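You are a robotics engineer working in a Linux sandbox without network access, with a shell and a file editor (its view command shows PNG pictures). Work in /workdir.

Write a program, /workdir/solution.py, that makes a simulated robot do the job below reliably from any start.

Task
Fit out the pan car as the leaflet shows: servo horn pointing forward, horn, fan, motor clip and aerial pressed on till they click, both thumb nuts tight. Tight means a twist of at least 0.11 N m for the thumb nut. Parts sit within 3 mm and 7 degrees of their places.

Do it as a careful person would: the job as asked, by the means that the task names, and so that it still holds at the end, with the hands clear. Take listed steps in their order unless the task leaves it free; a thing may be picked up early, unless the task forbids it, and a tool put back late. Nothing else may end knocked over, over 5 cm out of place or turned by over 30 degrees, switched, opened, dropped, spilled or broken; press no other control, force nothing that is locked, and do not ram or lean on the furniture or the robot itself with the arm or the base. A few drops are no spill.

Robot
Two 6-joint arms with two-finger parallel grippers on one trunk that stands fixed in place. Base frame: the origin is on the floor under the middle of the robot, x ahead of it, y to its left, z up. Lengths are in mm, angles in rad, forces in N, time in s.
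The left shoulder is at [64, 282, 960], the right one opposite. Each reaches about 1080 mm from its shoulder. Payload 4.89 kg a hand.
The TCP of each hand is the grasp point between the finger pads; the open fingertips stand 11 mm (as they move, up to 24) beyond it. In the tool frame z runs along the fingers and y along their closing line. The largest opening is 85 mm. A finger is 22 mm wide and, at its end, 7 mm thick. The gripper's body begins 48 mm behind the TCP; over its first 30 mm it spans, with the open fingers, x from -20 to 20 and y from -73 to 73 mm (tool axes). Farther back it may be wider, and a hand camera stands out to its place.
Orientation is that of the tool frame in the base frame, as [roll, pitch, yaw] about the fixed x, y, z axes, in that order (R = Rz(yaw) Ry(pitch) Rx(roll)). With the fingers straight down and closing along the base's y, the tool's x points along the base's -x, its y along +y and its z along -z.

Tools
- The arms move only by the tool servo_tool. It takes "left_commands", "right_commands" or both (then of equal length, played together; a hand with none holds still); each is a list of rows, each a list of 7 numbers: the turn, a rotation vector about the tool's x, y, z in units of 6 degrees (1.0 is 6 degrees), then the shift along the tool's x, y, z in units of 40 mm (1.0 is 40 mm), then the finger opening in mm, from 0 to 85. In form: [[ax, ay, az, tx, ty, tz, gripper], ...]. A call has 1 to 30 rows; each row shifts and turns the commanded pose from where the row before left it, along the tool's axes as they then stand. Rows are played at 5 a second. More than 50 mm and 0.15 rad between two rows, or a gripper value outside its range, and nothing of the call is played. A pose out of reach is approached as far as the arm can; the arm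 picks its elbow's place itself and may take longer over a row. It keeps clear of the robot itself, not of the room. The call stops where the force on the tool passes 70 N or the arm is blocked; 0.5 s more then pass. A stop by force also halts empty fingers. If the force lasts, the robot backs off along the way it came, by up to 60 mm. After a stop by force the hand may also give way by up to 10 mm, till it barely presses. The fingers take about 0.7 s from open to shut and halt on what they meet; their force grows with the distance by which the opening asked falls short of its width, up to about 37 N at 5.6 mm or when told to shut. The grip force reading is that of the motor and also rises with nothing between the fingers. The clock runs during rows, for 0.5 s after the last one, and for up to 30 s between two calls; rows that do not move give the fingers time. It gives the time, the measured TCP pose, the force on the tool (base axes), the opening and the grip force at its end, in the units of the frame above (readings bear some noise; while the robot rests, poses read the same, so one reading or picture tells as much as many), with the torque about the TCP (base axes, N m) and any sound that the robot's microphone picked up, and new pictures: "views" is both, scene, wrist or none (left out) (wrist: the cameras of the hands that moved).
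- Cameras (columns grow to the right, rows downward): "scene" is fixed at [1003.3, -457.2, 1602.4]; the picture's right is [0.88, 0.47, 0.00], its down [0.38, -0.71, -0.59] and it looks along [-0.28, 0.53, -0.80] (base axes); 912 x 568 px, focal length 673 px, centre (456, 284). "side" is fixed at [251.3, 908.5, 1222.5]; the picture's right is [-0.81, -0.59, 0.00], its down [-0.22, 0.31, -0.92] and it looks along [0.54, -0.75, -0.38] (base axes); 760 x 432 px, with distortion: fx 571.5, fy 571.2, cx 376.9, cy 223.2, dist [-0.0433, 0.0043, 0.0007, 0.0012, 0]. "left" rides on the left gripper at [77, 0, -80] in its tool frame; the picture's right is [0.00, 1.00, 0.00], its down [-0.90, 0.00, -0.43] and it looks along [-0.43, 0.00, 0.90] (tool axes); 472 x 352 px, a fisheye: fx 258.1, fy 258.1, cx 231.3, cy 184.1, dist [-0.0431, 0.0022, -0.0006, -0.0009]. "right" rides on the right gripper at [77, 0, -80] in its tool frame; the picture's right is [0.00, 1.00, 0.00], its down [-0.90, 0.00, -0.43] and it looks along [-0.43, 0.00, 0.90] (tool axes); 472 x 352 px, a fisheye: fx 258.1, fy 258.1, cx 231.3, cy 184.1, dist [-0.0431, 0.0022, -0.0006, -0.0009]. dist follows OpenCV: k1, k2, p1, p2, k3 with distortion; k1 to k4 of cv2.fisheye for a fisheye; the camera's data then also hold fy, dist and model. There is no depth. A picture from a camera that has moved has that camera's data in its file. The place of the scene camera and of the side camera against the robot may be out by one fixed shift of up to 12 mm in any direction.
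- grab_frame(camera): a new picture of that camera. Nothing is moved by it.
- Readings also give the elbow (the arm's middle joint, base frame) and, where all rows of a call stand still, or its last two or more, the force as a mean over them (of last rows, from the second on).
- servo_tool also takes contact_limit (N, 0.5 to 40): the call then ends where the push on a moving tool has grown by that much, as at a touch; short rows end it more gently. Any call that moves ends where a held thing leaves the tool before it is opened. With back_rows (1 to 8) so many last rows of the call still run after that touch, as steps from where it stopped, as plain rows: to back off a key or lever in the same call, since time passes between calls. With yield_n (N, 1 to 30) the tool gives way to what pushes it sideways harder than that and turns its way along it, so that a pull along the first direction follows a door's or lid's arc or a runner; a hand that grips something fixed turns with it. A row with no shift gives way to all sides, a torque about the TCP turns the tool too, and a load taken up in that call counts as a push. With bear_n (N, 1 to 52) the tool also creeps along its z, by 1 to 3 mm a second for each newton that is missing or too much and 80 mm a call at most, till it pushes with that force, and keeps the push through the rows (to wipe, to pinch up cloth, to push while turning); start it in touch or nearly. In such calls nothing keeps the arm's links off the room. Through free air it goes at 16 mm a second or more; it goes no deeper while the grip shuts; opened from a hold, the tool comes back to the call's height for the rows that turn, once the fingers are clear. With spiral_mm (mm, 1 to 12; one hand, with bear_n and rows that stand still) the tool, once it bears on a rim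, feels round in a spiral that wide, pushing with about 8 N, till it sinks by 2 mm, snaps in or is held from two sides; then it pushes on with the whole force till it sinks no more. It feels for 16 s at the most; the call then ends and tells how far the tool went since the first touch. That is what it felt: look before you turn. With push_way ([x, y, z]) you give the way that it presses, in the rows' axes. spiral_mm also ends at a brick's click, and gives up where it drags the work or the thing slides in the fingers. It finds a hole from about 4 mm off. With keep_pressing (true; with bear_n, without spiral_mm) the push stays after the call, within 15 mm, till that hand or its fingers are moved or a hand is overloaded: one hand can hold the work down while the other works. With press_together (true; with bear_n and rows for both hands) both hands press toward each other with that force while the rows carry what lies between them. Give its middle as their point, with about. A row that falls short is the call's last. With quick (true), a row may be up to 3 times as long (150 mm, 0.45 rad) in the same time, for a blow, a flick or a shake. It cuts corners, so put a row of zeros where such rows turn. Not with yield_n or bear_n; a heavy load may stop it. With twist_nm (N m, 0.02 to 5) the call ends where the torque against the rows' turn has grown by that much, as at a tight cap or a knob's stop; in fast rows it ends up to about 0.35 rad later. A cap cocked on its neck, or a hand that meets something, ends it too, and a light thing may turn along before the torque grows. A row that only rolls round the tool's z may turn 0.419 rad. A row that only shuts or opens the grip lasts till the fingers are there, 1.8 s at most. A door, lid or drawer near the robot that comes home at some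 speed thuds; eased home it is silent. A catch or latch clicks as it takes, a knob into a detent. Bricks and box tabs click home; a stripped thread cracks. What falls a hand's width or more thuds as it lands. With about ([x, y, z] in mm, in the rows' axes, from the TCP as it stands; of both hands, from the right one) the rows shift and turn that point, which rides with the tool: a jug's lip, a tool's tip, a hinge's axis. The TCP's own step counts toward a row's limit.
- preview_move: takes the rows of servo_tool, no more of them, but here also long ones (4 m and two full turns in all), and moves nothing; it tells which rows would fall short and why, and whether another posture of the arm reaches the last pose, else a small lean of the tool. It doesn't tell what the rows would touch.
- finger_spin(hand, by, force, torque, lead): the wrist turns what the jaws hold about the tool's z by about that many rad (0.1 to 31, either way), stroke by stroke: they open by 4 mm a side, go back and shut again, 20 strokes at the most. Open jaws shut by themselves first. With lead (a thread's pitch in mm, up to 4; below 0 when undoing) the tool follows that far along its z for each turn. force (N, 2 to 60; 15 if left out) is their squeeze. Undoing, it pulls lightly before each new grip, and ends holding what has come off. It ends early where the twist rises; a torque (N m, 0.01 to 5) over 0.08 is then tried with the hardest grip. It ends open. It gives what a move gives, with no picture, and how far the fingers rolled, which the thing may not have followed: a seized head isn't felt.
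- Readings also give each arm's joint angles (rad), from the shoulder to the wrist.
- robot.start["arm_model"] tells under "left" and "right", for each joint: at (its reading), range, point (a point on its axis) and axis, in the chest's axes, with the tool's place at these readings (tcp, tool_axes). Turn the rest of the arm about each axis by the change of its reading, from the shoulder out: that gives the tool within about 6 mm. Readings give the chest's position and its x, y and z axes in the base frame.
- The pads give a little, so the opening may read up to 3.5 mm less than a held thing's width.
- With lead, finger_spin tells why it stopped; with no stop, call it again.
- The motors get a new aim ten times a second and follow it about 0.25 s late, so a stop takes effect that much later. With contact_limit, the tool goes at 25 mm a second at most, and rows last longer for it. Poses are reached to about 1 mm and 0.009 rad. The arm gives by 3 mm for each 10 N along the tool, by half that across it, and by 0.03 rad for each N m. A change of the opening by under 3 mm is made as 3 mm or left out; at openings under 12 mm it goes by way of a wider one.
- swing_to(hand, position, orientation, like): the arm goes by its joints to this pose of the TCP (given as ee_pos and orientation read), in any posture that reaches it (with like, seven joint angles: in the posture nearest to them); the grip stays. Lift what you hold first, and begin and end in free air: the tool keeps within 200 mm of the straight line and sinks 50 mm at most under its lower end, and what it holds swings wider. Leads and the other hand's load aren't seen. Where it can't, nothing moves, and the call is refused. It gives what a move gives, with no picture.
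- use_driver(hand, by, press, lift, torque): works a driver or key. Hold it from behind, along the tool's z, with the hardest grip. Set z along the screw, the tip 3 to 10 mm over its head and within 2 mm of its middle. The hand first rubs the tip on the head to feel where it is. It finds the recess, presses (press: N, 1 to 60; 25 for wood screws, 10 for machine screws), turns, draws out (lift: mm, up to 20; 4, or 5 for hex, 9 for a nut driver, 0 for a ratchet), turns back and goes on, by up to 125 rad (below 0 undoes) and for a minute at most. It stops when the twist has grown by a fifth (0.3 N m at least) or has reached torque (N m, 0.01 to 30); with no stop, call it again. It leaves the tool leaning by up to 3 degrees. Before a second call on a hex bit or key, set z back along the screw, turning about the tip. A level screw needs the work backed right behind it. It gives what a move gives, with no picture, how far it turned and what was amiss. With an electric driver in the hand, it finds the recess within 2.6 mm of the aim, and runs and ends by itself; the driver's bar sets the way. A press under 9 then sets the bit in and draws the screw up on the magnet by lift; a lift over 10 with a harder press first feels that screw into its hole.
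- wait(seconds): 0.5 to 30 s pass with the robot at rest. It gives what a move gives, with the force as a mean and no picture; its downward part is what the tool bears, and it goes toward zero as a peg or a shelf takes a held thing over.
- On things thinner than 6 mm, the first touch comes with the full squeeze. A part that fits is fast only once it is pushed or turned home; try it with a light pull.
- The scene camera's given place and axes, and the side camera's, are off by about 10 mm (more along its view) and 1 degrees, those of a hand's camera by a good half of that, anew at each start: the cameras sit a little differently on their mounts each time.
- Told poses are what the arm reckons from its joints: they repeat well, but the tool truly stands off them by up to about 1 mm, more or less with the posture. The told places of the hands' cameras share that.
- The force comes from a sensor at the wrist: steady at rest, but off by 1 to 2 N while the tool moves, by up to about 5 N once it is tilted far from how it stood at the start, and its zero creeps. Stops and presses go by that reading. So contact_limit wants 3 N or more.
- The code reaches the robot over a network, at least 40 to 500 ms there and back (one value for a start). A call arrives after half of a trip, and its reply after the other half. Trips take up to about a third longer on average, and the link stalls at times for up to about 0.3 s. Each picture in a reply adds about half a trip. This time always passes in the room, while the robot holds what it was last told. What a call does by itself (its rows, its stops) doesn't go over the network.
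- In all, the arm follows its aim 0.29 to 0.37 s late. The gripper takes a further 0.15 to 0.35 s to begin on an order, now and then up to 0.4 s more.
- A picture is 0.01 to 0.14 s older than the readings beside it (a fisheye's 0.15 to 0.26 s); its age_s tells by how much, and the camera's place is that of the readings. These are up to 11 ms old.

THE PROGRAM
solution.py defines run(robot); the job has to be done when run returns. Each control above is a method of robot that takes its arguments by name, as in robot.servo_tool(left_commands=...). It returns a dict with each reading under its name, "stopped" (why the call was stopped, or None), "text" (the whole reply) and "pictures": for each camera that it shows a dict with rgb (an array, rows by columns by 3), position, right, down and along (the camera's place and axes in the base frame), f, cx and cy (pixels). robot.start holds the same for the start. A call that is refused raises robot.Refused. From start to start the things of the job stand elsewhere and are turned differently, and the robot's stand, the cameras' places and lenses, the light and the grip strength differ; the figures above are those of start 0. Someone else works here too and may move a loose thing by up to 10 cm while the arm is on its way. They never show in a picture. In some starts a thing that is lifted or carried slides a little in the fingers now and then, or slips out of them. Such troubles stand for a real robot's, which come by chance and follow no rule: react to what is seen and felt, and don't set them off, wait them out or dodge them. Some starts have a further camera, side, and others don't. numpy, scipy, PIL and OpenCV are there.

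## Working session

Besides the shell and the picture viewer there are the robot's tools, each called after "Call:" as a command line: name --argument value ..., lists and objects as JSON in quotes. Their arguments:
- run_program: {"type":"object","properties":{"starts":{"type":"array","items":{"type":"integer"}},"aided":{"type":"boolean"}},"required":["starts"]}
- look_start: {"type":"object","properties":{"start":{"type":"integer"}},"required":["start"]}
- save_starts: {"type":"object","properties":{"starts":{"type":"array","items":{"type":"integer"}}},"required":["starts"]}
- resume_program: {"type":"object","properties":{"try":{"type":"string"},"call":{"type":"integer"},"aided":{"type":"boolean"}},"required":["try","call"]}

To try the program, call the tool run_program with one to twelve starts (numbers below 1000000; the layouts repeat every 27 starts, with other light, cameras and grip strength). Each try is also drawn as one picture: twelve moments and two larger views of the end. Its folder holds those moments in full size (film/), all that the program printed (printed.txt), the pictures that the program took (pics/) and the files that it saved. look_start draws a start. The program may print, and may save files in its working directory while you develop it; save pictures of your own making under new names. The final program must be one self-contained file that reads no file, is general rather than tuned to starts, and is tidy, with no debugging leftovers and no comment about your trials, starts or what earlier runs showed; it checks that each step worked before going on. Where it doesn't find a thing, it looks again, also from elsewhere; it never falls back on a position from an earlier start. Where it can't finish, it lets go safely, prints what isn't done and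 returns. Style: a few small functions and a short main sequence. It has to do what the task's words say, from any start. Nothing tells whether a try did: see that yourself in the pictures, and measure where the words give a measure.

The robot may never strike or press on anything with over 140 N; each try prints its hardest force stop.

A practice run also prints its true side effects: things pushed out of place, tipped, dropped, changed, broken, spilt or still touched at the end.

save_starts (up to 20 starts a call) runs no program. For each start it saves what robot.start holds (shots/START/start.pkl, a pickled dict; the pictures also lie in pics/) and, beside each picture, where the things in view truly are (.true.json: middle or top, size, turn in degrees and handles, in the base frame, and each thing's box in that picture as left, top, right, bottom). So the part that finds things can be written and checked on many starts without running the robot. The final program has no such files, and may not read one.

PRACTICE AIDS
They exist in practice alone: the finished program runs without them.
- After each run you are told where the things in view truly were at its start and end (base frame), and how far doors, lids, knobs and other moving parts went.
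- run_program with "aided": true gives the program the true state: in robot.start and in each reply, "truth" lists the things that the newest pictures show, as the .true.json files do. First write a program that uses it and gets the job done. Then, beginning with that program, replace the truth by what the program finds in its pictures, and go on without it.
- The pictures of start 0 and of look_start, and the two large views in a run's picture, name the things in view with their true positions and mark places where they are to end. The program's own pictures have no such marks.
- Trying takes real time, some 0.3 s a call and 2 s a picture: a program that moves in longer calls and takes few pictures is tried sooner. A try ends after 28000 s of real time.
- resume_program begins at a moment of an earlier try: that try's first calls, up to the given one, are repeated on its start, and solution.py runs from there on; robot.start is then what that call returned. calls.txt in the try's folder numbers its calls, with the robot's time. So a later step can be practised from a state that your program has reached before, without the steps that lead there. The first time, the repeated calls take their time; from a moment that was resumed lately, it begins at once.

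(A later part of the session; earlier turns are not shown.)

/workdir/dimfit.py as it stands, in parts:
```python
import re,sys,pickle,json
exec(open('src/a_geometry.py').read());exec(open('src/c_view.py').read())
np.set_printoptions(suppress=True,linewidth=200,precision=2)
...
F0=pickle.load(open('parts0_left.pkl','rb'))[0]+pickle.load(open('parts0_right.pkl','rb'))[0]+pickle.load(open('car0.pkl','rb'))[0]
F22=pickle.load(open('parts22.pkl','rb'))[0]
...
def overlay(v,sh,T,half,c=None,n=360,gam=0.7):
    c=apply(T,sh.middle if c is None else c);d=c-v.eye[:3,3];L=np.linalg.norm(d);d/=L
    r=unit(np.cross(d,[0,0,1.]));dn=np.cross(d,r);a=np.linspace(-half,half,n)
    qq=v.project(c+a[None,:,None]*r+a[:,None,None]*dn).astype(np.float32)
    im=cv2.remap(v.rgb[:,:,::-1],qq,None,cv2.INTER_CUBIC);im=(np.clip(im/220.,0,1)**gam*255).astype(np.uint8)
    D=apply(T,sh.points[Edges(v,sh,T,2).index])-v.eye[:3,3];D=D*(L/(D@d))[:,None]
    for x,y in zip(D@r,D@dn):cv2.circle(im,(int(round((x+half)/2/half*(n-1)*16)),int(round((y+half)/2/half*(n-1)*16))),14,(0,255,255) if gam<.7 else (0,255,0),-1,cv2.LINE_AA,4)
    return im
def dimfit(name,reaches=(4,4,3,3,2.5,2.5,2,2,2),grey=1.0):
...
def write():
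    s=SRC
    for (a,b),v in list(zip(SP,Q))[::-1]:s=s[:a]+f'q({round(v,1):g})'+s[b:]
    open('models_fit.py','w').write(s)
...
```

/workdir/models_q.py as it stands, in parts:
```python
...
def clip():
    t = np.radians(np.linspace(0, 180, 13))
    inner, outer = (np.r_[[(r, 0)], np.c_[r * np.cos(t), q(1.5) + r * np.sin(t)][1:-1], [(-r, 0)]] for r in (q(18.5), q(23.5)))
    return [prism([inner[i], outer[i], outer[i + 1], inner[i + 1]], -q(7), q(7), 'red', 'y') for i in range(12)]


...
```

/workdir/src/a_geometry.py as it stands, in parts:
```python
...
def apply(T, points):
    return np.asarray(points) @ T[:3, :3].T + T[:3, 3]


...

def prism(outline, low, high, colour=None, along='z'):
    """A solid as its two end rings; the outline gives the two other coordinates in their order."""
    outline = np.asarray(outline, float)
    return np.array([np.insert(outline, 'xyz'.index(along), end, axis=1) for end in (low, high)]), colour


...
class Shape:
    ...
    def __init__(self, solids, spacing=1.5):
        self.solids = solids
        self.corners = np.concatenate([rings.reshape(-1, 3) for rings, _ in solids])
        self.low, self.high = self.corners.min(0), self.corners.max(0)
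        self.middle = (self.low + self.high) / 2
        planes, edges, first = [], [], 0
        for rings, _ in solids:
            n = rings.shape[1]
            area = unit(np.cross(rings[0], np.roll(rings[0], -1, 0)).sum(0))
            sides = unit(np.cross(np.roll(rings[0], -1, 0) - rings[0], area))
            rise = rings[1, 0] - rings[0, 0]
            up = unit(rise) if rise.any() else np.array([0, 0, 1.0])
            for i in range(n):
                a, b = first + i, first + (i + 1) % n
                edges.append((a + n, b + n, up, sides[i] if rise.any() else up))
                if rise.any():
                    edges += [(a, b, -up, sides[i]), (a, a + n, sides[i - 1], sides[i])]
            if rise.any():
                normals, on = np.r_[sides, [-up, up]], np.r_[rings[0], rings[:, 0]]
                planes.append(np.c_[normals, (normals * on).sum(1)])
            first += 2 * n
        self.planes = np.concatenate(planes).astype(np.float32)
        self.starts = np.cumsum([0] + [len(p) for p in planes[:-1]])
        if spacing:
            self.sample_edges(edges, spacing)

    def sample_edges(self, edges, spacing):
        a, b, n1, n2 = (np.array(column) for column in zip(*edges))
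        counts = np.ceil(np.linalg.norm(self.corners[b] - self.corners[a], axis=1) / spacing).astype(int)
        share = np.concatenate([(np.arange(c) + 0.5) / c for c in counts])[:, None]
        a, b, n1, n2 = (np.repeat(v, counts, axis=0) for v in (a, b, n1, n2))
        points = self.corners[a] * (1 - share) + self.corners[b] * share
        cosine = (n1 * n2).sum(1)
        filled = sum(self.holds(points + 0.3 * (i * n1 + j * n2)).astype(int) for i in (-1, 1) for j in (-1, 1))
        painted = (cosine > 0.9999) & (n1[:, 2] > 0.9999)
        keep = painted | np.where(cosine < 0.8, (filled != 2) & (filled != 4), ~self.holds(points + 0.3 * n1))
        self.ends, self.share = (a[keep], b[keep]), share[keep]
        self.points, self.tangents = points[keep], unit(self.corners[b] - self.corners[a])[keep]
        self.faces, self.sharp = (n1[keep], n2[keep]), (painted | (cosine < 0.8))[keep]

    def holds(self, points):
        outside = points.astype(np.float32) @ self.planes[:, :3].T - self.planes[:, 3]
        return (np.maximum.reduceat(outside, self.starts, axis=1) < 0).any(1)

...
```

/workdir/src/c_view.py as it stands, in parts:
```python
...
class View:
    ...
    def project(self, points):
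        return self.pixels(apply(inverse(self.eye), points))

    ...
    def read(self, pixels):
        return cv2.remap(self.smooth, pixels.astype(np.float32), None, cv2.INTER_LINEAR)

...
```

View /workdir/v/a.png

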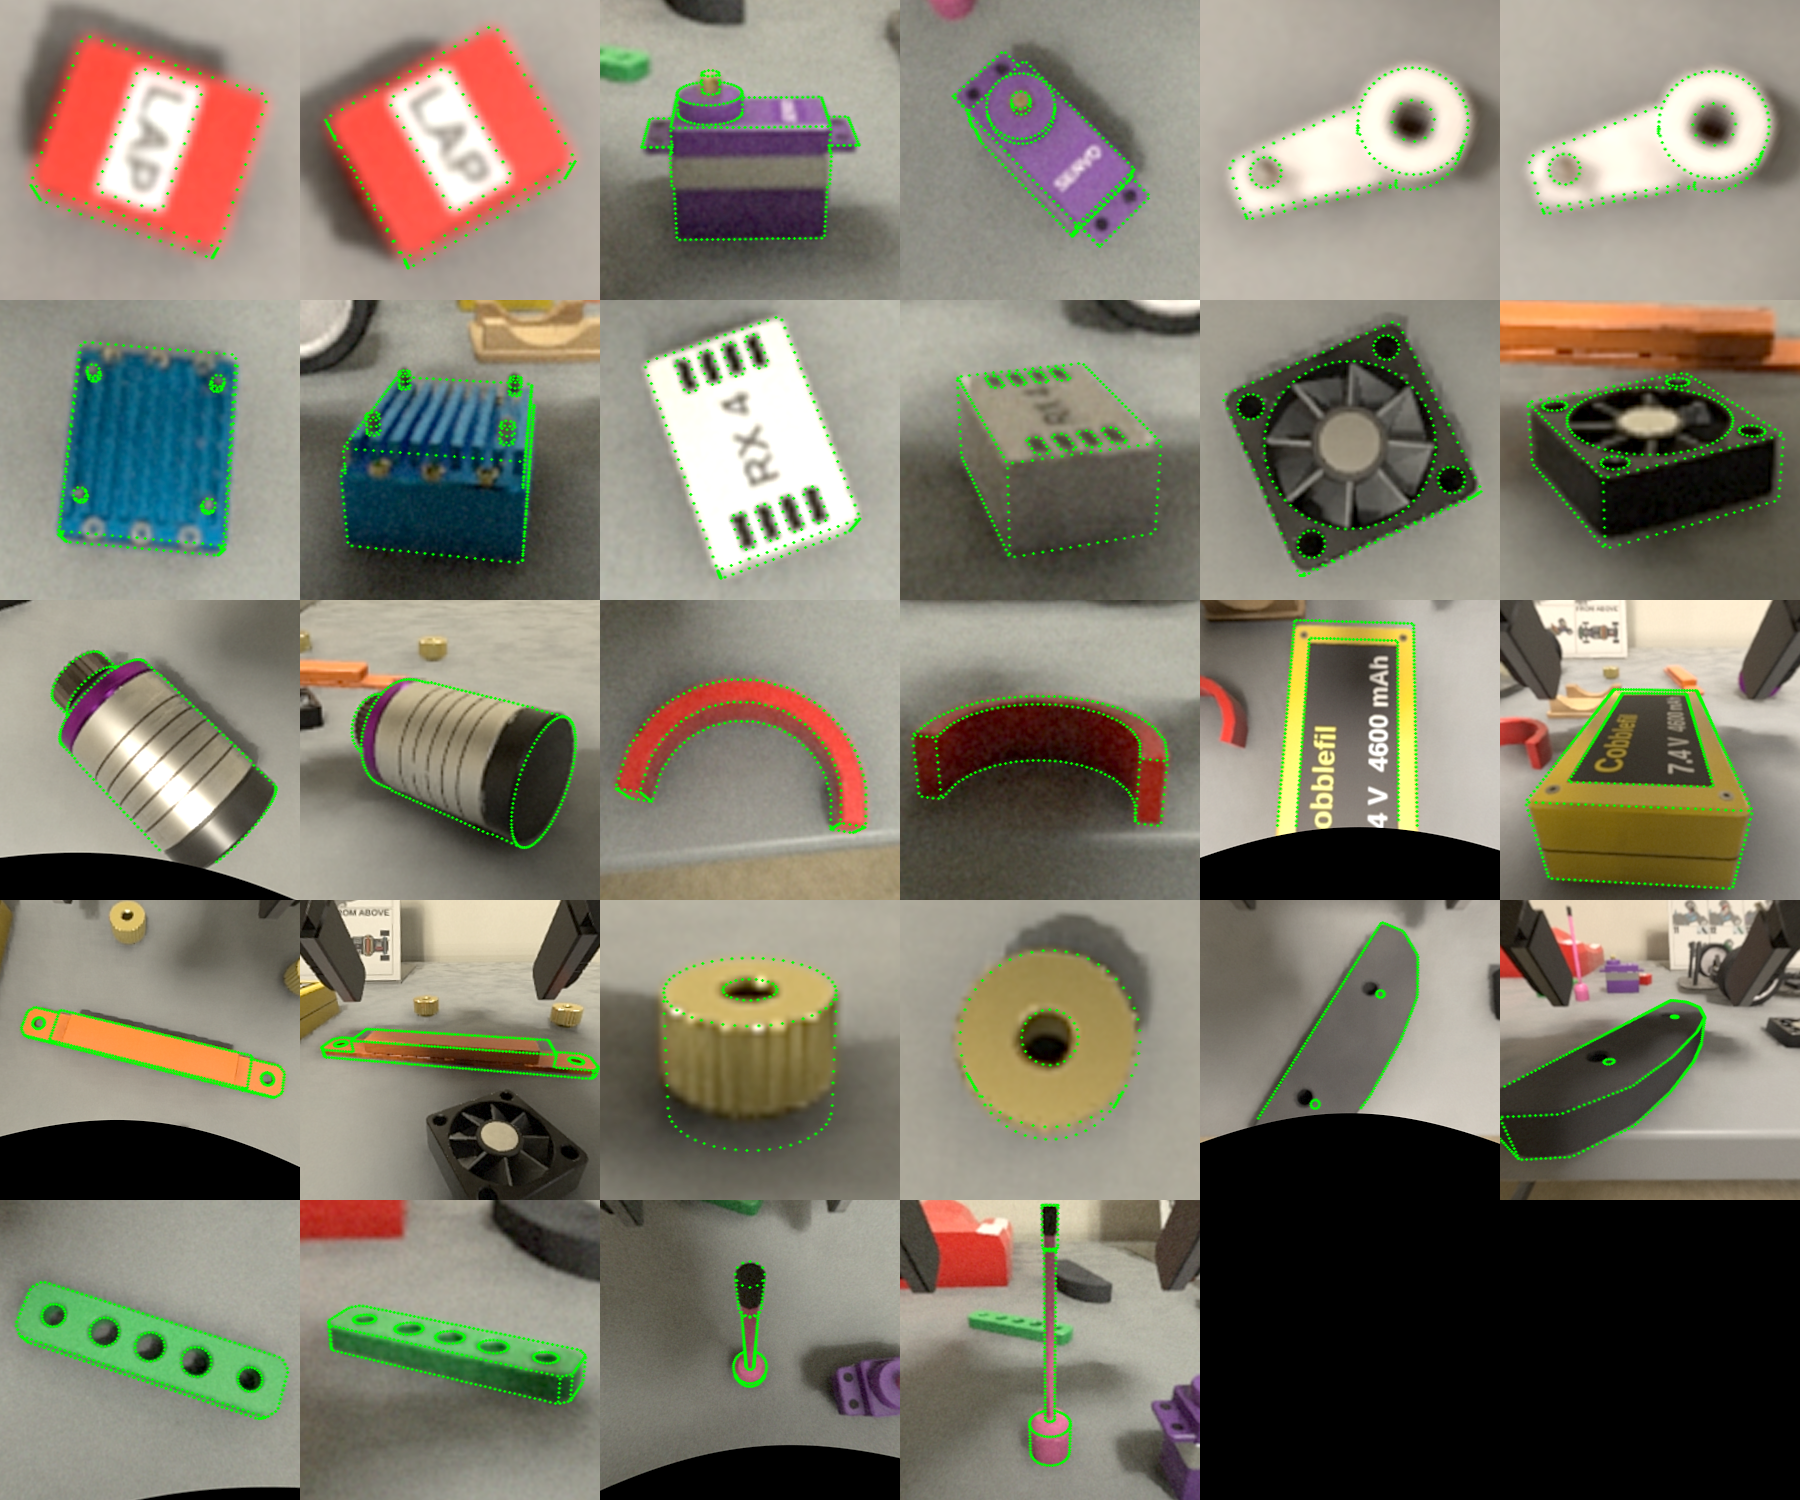

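```bash
cd /workdir
python3 - <<'E'
s=open('src/a_geometry.py').read()
s=s.replace("""        planes, edges, first = [], [], 0
        for rings, _ in solids:
            n = rings.shape[1]""","""        planes, edges, first, self.colours = [], [], 0, []
        for rings, colour in solids:
            n = rings.shape[1]""")
s=s.replace("edges.append((a + n, b + n, up, sides[i] if rise.any() else up))","edges.append((a + n, b + n, up, sides[i] if rise.any() else up, colour))")
s=s.replace("edges += [(a, b, -up, sides[i]), (a, a + n, sides[i - 1], sides[i])]","edges += [(a, b, -up, sides[i], colour), (a, a + n, sides[i - 1], sides[i], colour)]")
s=s.replace("""                planes.append(np.c_[normals, (normals * on).sum(1)])
""","""                planes.append(np.c_[normals, (normals * on).sum(1)])
                self.colours.append(colour)
""")
s=s.replace("a, b, n1, n2 = (np.array(column) for column in zip(*edges))","a, b, n1, n2, colours = (np.array(column) for column in zip(*edges))")
s=s.replace("a, b, n1, n2 = (np.repeat(v, counts, axis=0) for v in (a, b, n1, n2))","a, b, n1, n2, colours = (np.repeat(v, counts, axis=0) for v in (a, b, n1, n2, colours))")
s=s.replace("""        filled = sum(self.holds(points + 0.3 * (i * n1 + j * n2)).astype(int) for i in (-1, 1) for j in (-1, 1))
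""","""        alike = colours[:, None] == np.array(self.colours)
        filled = sum((self.holds(points + 0.3 * (i * n1 + j * n2)) & alike).any(1).astype(int)
                     for i in (-1, 1) for j in (-1, 1))
""")
s=s.replace("~self.holds(points + 0.3 * n1))","~self.holds(points + 0.3 * n1).any(1))")
s=s.replace("return (np.maximum.reduceat(outside, self.starts, axis=1) < 0).any(1)","return np.maximum.reduceat(outside, self.starts, axis=1) < 0")
s=s.replace("colour=None","colour='grey'")
open('src/a_geometry.py','w').write(s)
E
cat > t1.py <<'E'
from dimfit import *
sh,S=dimfit('car',(5,5,4,4,3,3,2.5,2.5,2,2,2));write()
V,T=S[1]
ims=[]
for P,half in (((-115,10,20),55),((-20,30,15),55),((100,0,20),60)):
    c=apply(T,P)
    vs=sorted([v for v in V if 80<v.project(c)[0]<390 and 60<v.project(c)[1]<200],key=lambda v:np.linalg.norm(v.eye[:3,3]-c))
    ims.append(np.vstack([overlay(v,sh,T,half,P,600,.6) for v in (vs[0],vs[3])]))
fs=[]
for F in([f for f in F0[:100]],F22):
    a=np.percentile(np.array([f['rgb'][:,:,::-1] for f in F]),60,axis=0)[215:,10:235]
    fs.append(cv2.resize((np.clip(a/150,0,1)**.6*255).astype(np.uint8),None,fx=4,fy=4,interpolation=cv2.INTER_CUBIC))
cv2.imwrite('v/a.png',np.vstack([np.hstack(ims),np.hstack(fs)]))
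E
export OMP_NUM_THREADS=1; time python3 t1.py >/tmp/o.txt; head -1 /tmp/o.txt; sed -n '/^def car/,$p' models_fit.py | sed 's/q(\(-\?[0-9.]*\))/\1/g'
```

```text
car med 0.42 [([845.3, 215.9, 740.0], 90.0), ([847.3, 129.7, 739.9], 86.5)]
def car():
    deck = 8.4
    plate = [(-166.6, 28.3), (-160.3, 39.7), (-149.2, 41.2), (-79.2, 42.4), (-69.8, 56.4), (-52.6, 67.9), (-29.3, 67.8), (-19.6, 58.2), (50, 57.5),
             (91.8, 35.9), (125.5, 34.8), (136.2, 44), (167.3, 43.8), (173.3, 29.5)]
    block = 19.2
    solids = [prism(mirrored(plate), 8.4, deck, 'black'), prism(oblong(13.6, 17.2, 113.5), deck, block, 'black'),
              prism(circle(7.1, 23.4, 4), deck, 9.2, 'black'), prism(circle(2.2, 23.5, 3.5, 12), 11, 22.8, 'black'),
              prism(circle(25.1, -146, 27.6), -38.2, -32, 'white', 'y'), prism(circle(2.8, -145.7, 27.6, 12), -62, 62, 'black', 'y'),
              prism(oblong(11.8, 1.5, -108.6, 28.5), deck, 33.7, 'blue'), prism(oblong(11.7, 1.1, -108.6, -29.3), deck, 21.8, 'blue')]
    solids += pocket(-40.3, 0.2, 26.2, 50.3, deck, 17, 0.3) + pocket(23.6, 37.6, 21, 15.1, deck, 13.8, 0)
    solids += pocket(23.8, -34.7, 21.9, 19.1, deck, 14.8, 0.1) + pocket(71.5, 9.7, 13, 23.2, deck, 20.5, 0.2)
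    solids += pocket(113.4, -0.4, 10.7, 11.5, block, 23.7, 2.7)
    for s in (-1, 1):
        solids += [prism(circle(4.7, -40.6, s * 60, 16), deck, 34.3, 'blue'), prism(circle(2.2, -40.5, s * 60, 12), 34, 46),
                   prism(circle(2.7, 155.4, s * 30, 12), deck, 55.8, 'black'),
                   prism(circle(27.8, -145.6, 27.8, 32), s * 61.8, s * 96.2, 'black', 'y'),
                   prism(circle(27.8, 112.4, 27.9, 32), s * 71.8, s * 94.1, 'black', 'y'),
                   prism([(96.5, s * 18), (126.3, s * 18), (118.6, s * 65.1), (106.2, s * 65.5)], 13.4, 13.5, 'black'),
                   prism(oblong(2.7, 5.3, -108.5 + s * 20.7, 18.5), deck, 26.7, 'blue'),
                   prism(oblong(2.6, 3.8, -108.5 + s * 20.7, -18.1), deck, 26.6, 'blue')]
        solids += [mark(circle(2.7, x, s * y, 8), deck) for x, y in ((-160.6, 24.2), (-88.7, 34), (-74.6, 30.1))]
    return solids
real	1m9.646s
user	1m2.074s
sys	0m6.725s
```

View /workdir/v/a.png

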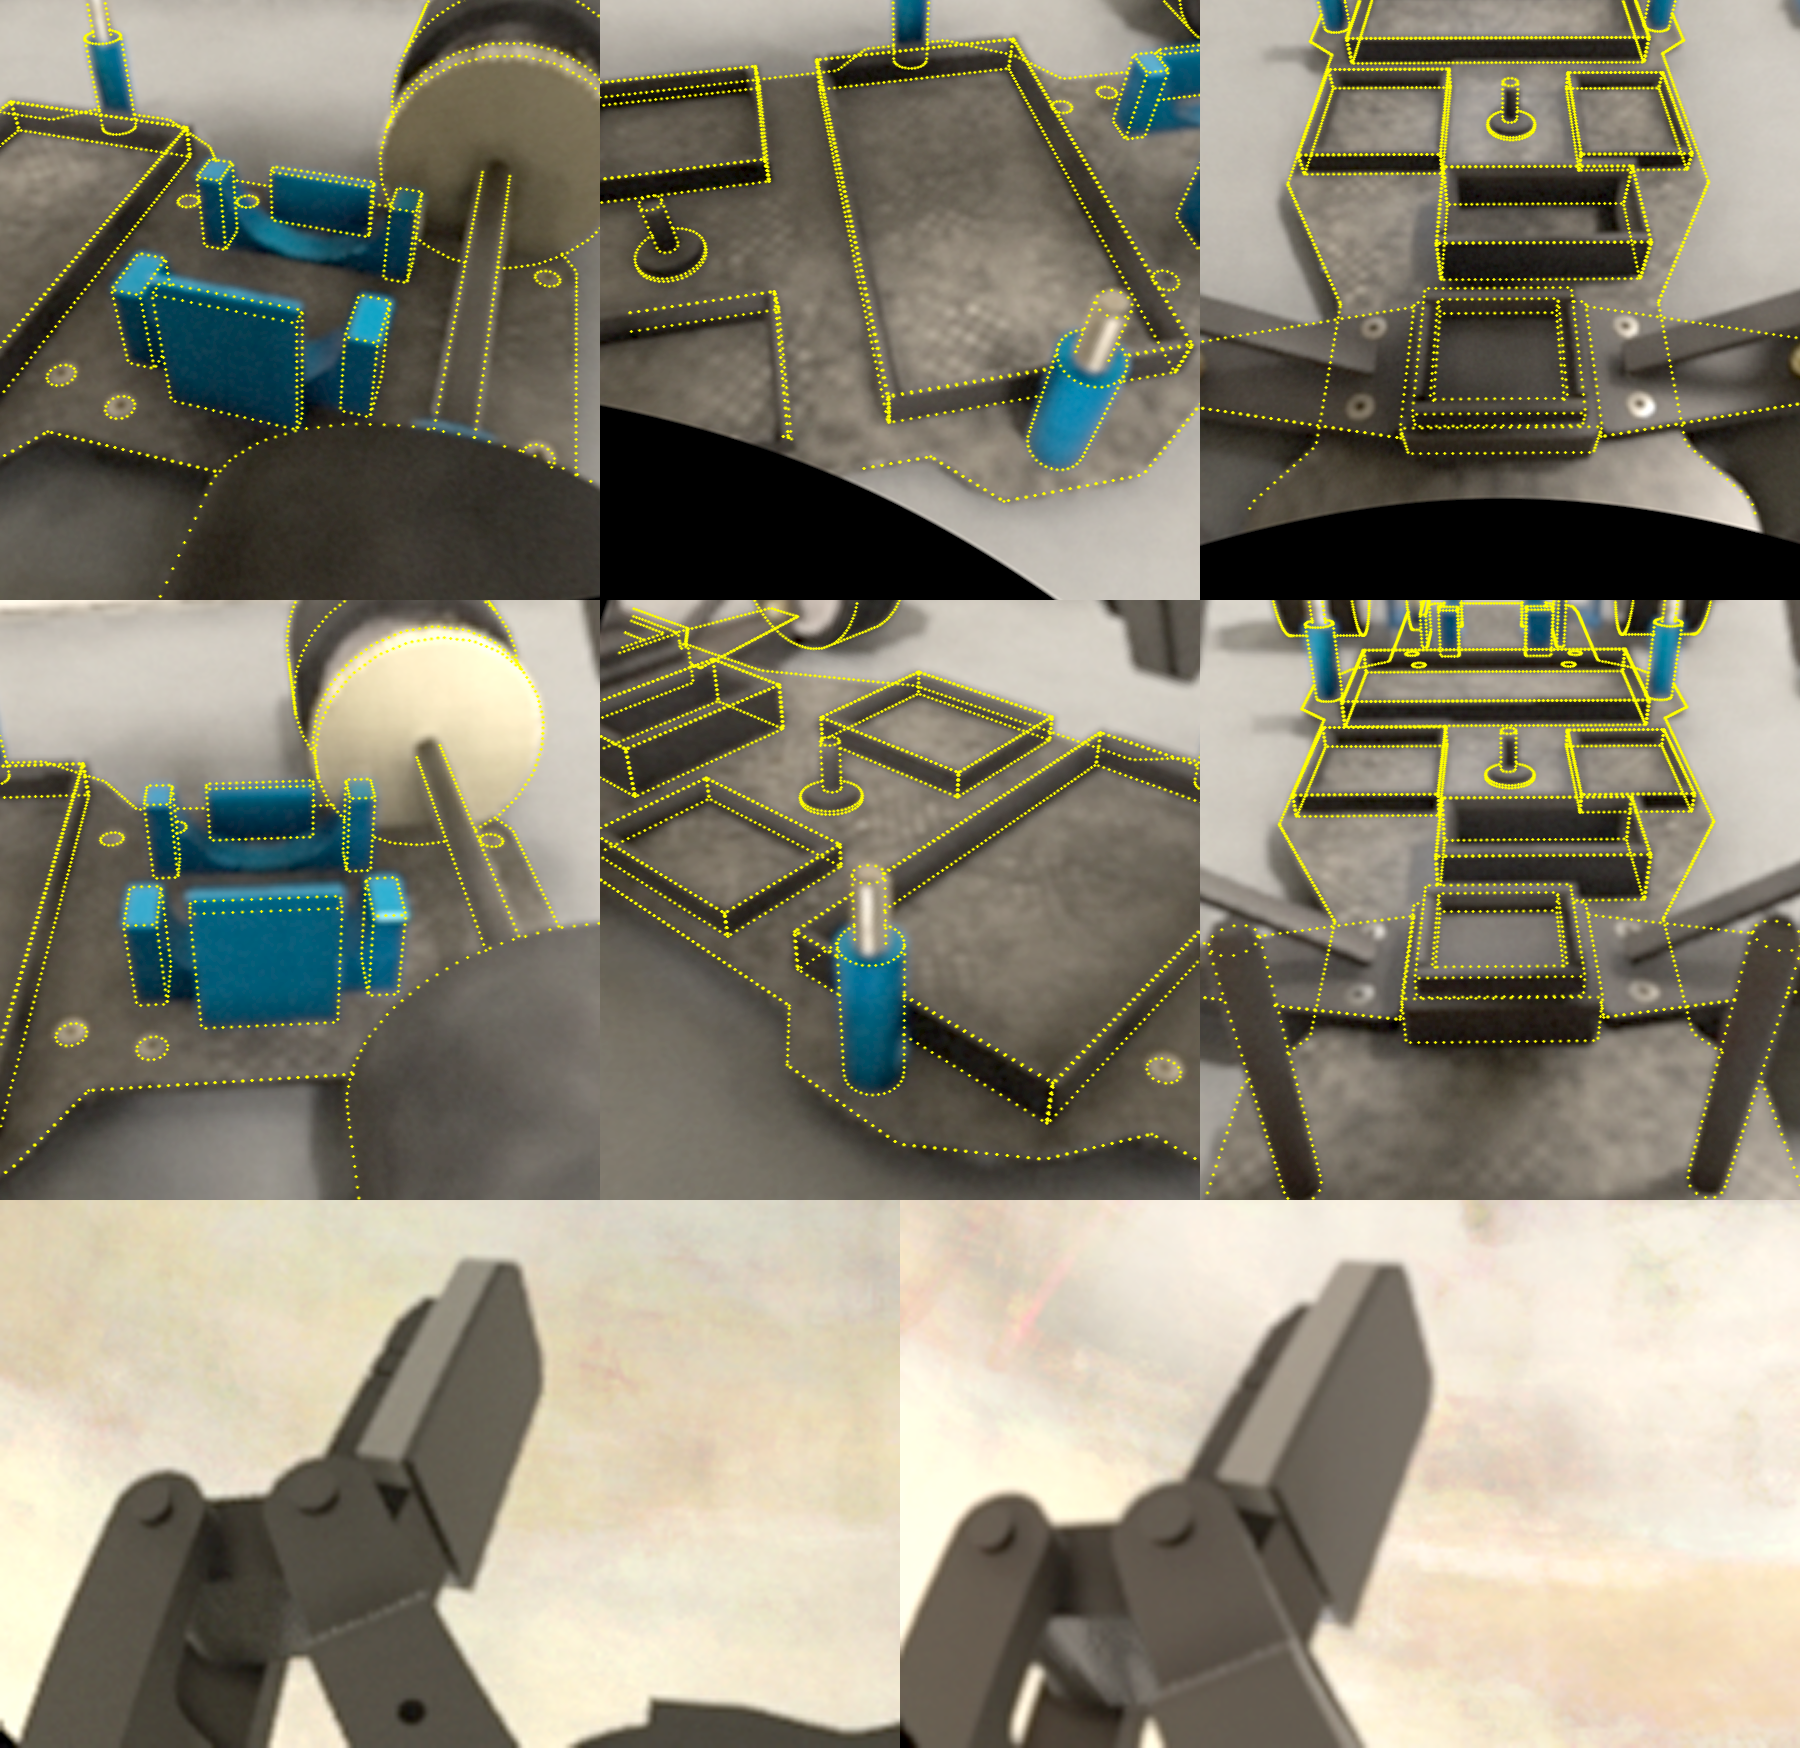

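```bash
cd /workdir; ls -la; ls src; wc -l src/* *.py
```

```text
total 172144
drwxr-xr-x  8 agent agent     4096 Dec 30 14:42 .
drwxr-xr-x 22 root  root      4096 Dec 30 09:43 ..
-rw-r--r--  1 agent agent     5784 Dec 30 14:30 ba.py
-rw-r--r--  1 agent agent     2099 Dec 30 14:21 base0.py
-rw-r--r--  1 agent agent 51073029 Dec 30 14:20 car0.pkl
-rw-r--r--  1 agent agent      740 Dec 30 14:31 crop.py
-rw-r--r--  1 agent agent     5040 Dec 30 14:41 dimfit.py
-rw-r--r--  1 agent agent     1471 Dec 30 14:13 geo.py
-rw-r--r--  1 agent agent     5754 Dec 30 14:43 models_fit.py
-rw-r--r--  1 agent agent     5600 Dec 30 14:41 models_q.py
-rw-r--r--  1 agent agent     1532 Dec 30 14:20 ortho.py
-rw-r--r--  1 agent agent 50867266 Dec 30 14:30 parts0_left.pkl
-rw-r--r--  1 agent agent 26553733 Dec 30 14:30 parts0_right.pkl
-rw-r--r--  1 agent agent 47653621 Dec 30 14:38 parts22.pkl
drwxr-xr-x  2 agent agent     4096 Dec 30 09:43 pics
drwxr-xr-x  7 agent agent     4096 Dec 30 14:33 runs
drwxr-xr-x 29 agent agent     4096 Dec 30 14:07 shots
-rw-r--r--  1 agent agent     8291 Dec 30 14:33 solution.py
drwxr-xr-x  2 agent agent     4096 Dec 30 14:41 src
drwxr-xr-x  3 agent agent     4096 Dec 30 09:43 start0
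-rw-r--r--  1 agent agent      697 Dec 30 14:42 t1.py
-rw-r--r--  1 agent agent      924 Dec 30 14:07 tab.py
-rw-r--r--  1 agent agent      106 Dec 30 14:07 tools_view.py
drwxr-xr-x  2 agent agent     4096 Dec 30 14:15 v
a_geometry.py
c_view.py
  147 src/a_geometry.py
   79 src/c_view.py
   96 ba.py
   38 base0.py
   15 crop.py
   72 dimfit.py
   31 geo.py
  107 models_fit.py
  107 models_q.py
   27 ortho.py
   98 solution.py
   13 t1.py
   17 tab.py
    2 tools_view.py
  849 total
```

```bash
cd /workdir; cat src/a_geometry.py src/c_view.py
```

```text
"""Fits out the pan car, step by step as its leaflet shows.

Every thing is described by a few solids. The hand cameras find the things by colour and then
measure them by fitting the solids' edges to the pictures. Lengths are in mm, angles in degrees,
poses are 4 x 4 matrices.
"""
import itertools
from dataclasses import dataclass

import cv2
import numpy as np
from scipy import sparse
from scipy.optimize import least_squares
from scipy.sparse.linalg import spsolve
from scipy.spatial.transform import Rotation


class Trouble(Exception):
    """A step did not go as it should."""


# ---------------------------------------------------------------- poses and solids

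def frame(place, axes):
    T = np.eye(4)
    T[:3, :3], T[:3, 3] = axes, place
    return T


def shift(x=0.0, y=0.0, z=0.0):
    return frame((x, y, z), np.eye(3))


def turn(x=0.0, y=0.0, z=0.0):
    return frame(0, Rotation.from_rotvec(np.radians([x, y, z])).as_matrix())


def inverse(T):
    return frame(-T[:3, 3] @ T[:3, :3], T[:3, :3].T)


def apply(T, points):
    return np.asarray(points) @ T[:3, :3].T + T[:3, 3]


def unit(v):
    return v / (np.linalg.norm(v, axis=-1, keepdims=True) + 1e-12)


def heading(T):
    return np.degrees(np.arctan2(T[1, 0] - T[0, 1], T[0, 0] + T[1, 1]))


def gap(A, B):
    """Distance and angle between two poses."""
    cosine = (np.trace(A[:3, :3].T @ B[:3, :3]) - 1) / 2
    return np.linalg.norm(A[:3, 3] - B[:3, 3]), np.degrees(np.arccos(np.clip(cosine, -1, 1)))


def prism(outline, low, high, colour='grey', along='z'):
    """A solid as its two end rings; the outline gives the two other coordinates in their order."""
    outline = np.asarray(outline, float)
    return np.array([np.insert(outline, 'xyz'.index(along), end, axis=1) for end in (low, high)]), colour


def circle(r, a=0.0, b=0.0, sides=24):
    t = np.arange(sides) * 2 * np.pi / sides
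    return np.c_[a + r * np.cos(t), b + r * np.sin(t)]


def oblong(half_a, half_b, a=0.0, b=0.0):
    return np.array([(1, 1), (-1, 1), (-1, -1), (1, -1)]) * (half_a, half_b) + (a, b)


def mirrored(half):
    return list(half) + [(a, -b) for a, b in half[::-1]]


def mark(outline, z, colour='grey'):
    """A label or hole on a level face."""
    return prism(outline, z, z, colour)


class Shape:
    """A union of solids: knows its edges and what it hides."""

    def __init__(self, solids, spacing=1.5):
        self.solids = solids
        self.corners = np.concatenate([rings.reshape(-1, 3) for rings, _ in solids])
        self.low, self.high = self.corners.min(0), self.corners.max(0)
        self.middle = (self.low + self.high) / 2
        planes, edges, first, self.colours = [], [], 0, []
        for rings, colour in solids:
            n = rings.shape[1]
            area = unit(np.cross(rings[0], np.roll(rings[0], -1, 0)).sum(0))
            sides = unit(np.cross(np.roll(rings[0], -1, 0) - rings[0], area))
            rise = rings[1, 0] - rings[0, 0]
            up = unit(rise) if rise.any() else np.array([0, 0, 1.0])
            for i in range(n):
                a, b = first + i, first + (i + 1) % n
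                edges.append((a + n, b + n, up, sides[i] if rise.any() else up, colour))
                if rise.any():
                    edges += [(a, b, -up, sides[i], colour), (a, a + n, sides[i - 1], sides[i], colour)]
            if rise.any():
                normals, on = np.r_[sides, [-up, up]], np.r_[rings[0], rings[:, 0]]
                planes.append(np.c_[normals, (normals * on).sum(1)])
                self.colours.append(colour)
            first += 2 * n
        self.planes = np.concatenate(planes).astype(np.float32)
        self.starts = np.cumsum([0] + [len(p) for p in planes[:-1]])
        if spacing:
            self.sample_edges(edges, spacing)

    def sample_edges(self, edges, spacing):
        a, b, n1, n2, colours = (np.array(column) for column in zip(*edges))
        counts = np.ceil(np.linalg.norm(self.corners[b] - self.corners[a], axis=1) / spacing).astype(int)
        share = np.concatenate([(np.arange(c) + 0.5) / c for c in counts])[:, None]
        a, b, n1, n2, colours = (np.repeat(v, counts, axis=0) for v in (a, b, n1, n2, colours))
        points = self.corners[a] * (1 - share) + self.corners[b] * share
        cosine = (n1 * n2).sum(1)
        alike = colours[:, None] == np.array(self.colours)
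        filled = sum((self.holds(points + 0.3 * (i * n1 + j * n2)) & alike).any(1).astype(int)
                     for i in (-1, 1) for j in (-1, 1))
        painted = (cosine > 0.9999) & (n1[:, 2] > 0.9999)
        keep = painted | np.where(cosine < 0.8, (filled != 2) & (filled != 4), ~self.holds(points + 0.3 * n1).any(1))
        self.ends, self.share = (a[keep], b[keep]), share[keep]
        self.points, self.tangents = points[keep], unit(self.corners[b] - self.corners[a])[keep]
        self.faces, self.sharp = (n1[keep], n2[keep]), (painted | (cosine < 0.8))[keep]

    def holds(self, points):
        outside = points.astype(np.float32) @ self.planes[:, :3].T - self.planes[:, 3]
        return np.maximum.reduceat(outside, self.starts, axis=1) < 0

    def hides(self, eye, points, margin=-0.25):
        """Whether the shape, grown by margin, lies between the eye and each point (in its own frame)."""
        room = self.planes[:, 3] + margin - self.planes[:, :3] @ eye.astype(np.float32)
        speed = (points - eye).astype(np.float32) @ self.planes[:, :3].T + np.float32(1e-7)
        t = room / speed
        enter = np.maximum.reduceat(np.where(speed < 0, t, 0), self.starts, axis=1)
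        leave = np.minimum.reduceat(np.where(speed > 0, t, 1), self.starts, axis=1)
        return (enter < leave).any(1)

    def outline_from(self, eye):
        """Indices of the edge points that show from the eye (in the shape's frame)."""
        one, two = ((normals * (eye - self.points)).sum(1) > 0 for normals in self.faces)
        shown = np.flatnonzero((one | two) & (self.sharp | (one != two)))
        return shown[~self.hides(eye, self.points[shown])]

# ---------------------------------------------------------------- pictures

class View:
    """A hand camera's picture, with the camera's pose and what stands in its way."""

    def __init__(self, picture, eye, blockers=()):
        self.rgb = picture['rgb']
        self.focal, self.centre = np.array([picture['f'], picture['fy']]), np.array([picture['cx'], picture['cy']])
        self.bend = np.r_[picture['dist'][::-1], 1]
        self.eye, self.blockers = eye, list(blockers)
        self.smooth = cv2.GaussianBlur(self.rgb.astype(np.float32), (0, 0), 0.7)

    def pixels(self, local):
        r = np.hypot(local[..., 0], local[..., 1]) + 1e-9
        angle = np.arctan2(r, local[..., 2])
        return self.centre + self.focal * local[..., :2] * (angle * np.polyval(self.bend, angle ** 2) / r)[..., None]

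    def rays(self, pixels):
        flat = (pixels - self.centre) / self.focal
        angle = bent = np.linalg.norm(flat, axis=-1, keepdims=True)
        for _ in range(5):
            angle = bent / np.polyval(self.bend, angle ** 2)
        return np.concatenate([unit(flat) * np.sin(angle), np.cos(angle)], axis=-1)

    def project(self, points):
        return self.pixels(apply(inverse(self.eye), points))

    def inside(self, pixels, border=5):
        size = np.array(self.rgb.shape[1::-1])
        return (((pixels > border) & (pixels < size - 1 - border)).all(-1)
                & (np.linalg.norm(pixels - self.centre, axis=-1) < 0.52 * size[0] - border))

    def read(self, pixels):
        return cv2.remap(self.smooth, pixels.astype(np.float32), None, cv2.INTER_LINEAR)

    def sees(self, points, others=()):
        seen = self.inside(self.project(points))
        for shape, T in self.blockers + list(others):
            back = inverse(T)
            seen[seen] = ~shape.hides(apply(back, self.eye[:3, 3]), apply(back, points[seen]), margin=0.6)
        return seen


class Edges:
    """The edge points of a posed shape that show in a view, and the contrast across each of them."""
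    STEP = 0.5

    def __init__(self, view, shape, T, reach, others=(), grey=1.0):
        shown = shape.outline_from(apply(inverse(T), view.eye[:3, 3]))
        self.index = shown[view.sees(apply(T, shape.points[shown]), others)]
        self.view, self.points = view, shape.points[self.index]
        self.pixels = view.project(apply(T, self.points))
        along = unit(view.project(apply(T, self.points + 0.1 * shape.tangents[self.index])) - self.pixels)
        self.across = along[:, ::-1] * (1, -1)
        self.half = int(reach / self.STEP)
        self.contrast = np.zeros((len(self.points), 2 * self.half + 1))
        if len(self.points):
            steps = np.arange(-self.half - 1, self.half + 2) * self.STEP
            lines = self.pixels[:, None] + steps[:, None] * self.across[:, None]
            colours = sum(view.read(lines + k * along[:, None]) for k in (-1.5, 0, 1.5)) / 3
            change = colours[:, 2:] - colours[:, :-2]
            plain = change.mean(-1, keepdims=True)
            size = np.linalg.norm(1.3 * (change - plain) + grey * plain, axis=-1)
            self.contrast = size / (4 + 0.06 * colours.mean((1, 2)))[:, None]

    def offsets(self, T):
        return ((self.view.project(apply(T, self.points)) - self.pixels) * self.across).sum(1)

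    def peaks(self):
        """For each point the offset of the strong edge near it, and that edge's weight."""
        c = self.contrast
        steps = np.arange(1 - self.half, self.half)
        crest = (c[:, 1:-1] >= c[:, :-2]) & (c[:, 1:-1] > c[:, 2:])
        merit = crest * np.minimum(c[:, 1:-1], 3) * np.exp(-(steps / self.half) ** 2)
        rows, k = np.arange(len(c)), merit.argmax(1) + 1
        before, at, after = c[rows, k - 1], c[rows, k], c[rows, k + 1]
        fine = np.clip(0.5 * (after - before) / np.maximum(2 * at - before - after, 1e-6), -0.5, 0.5)
        return (k - self.half + fine) * self.STEP, crest.any(1) * at ** 2 / (1 + at ** 2)
```

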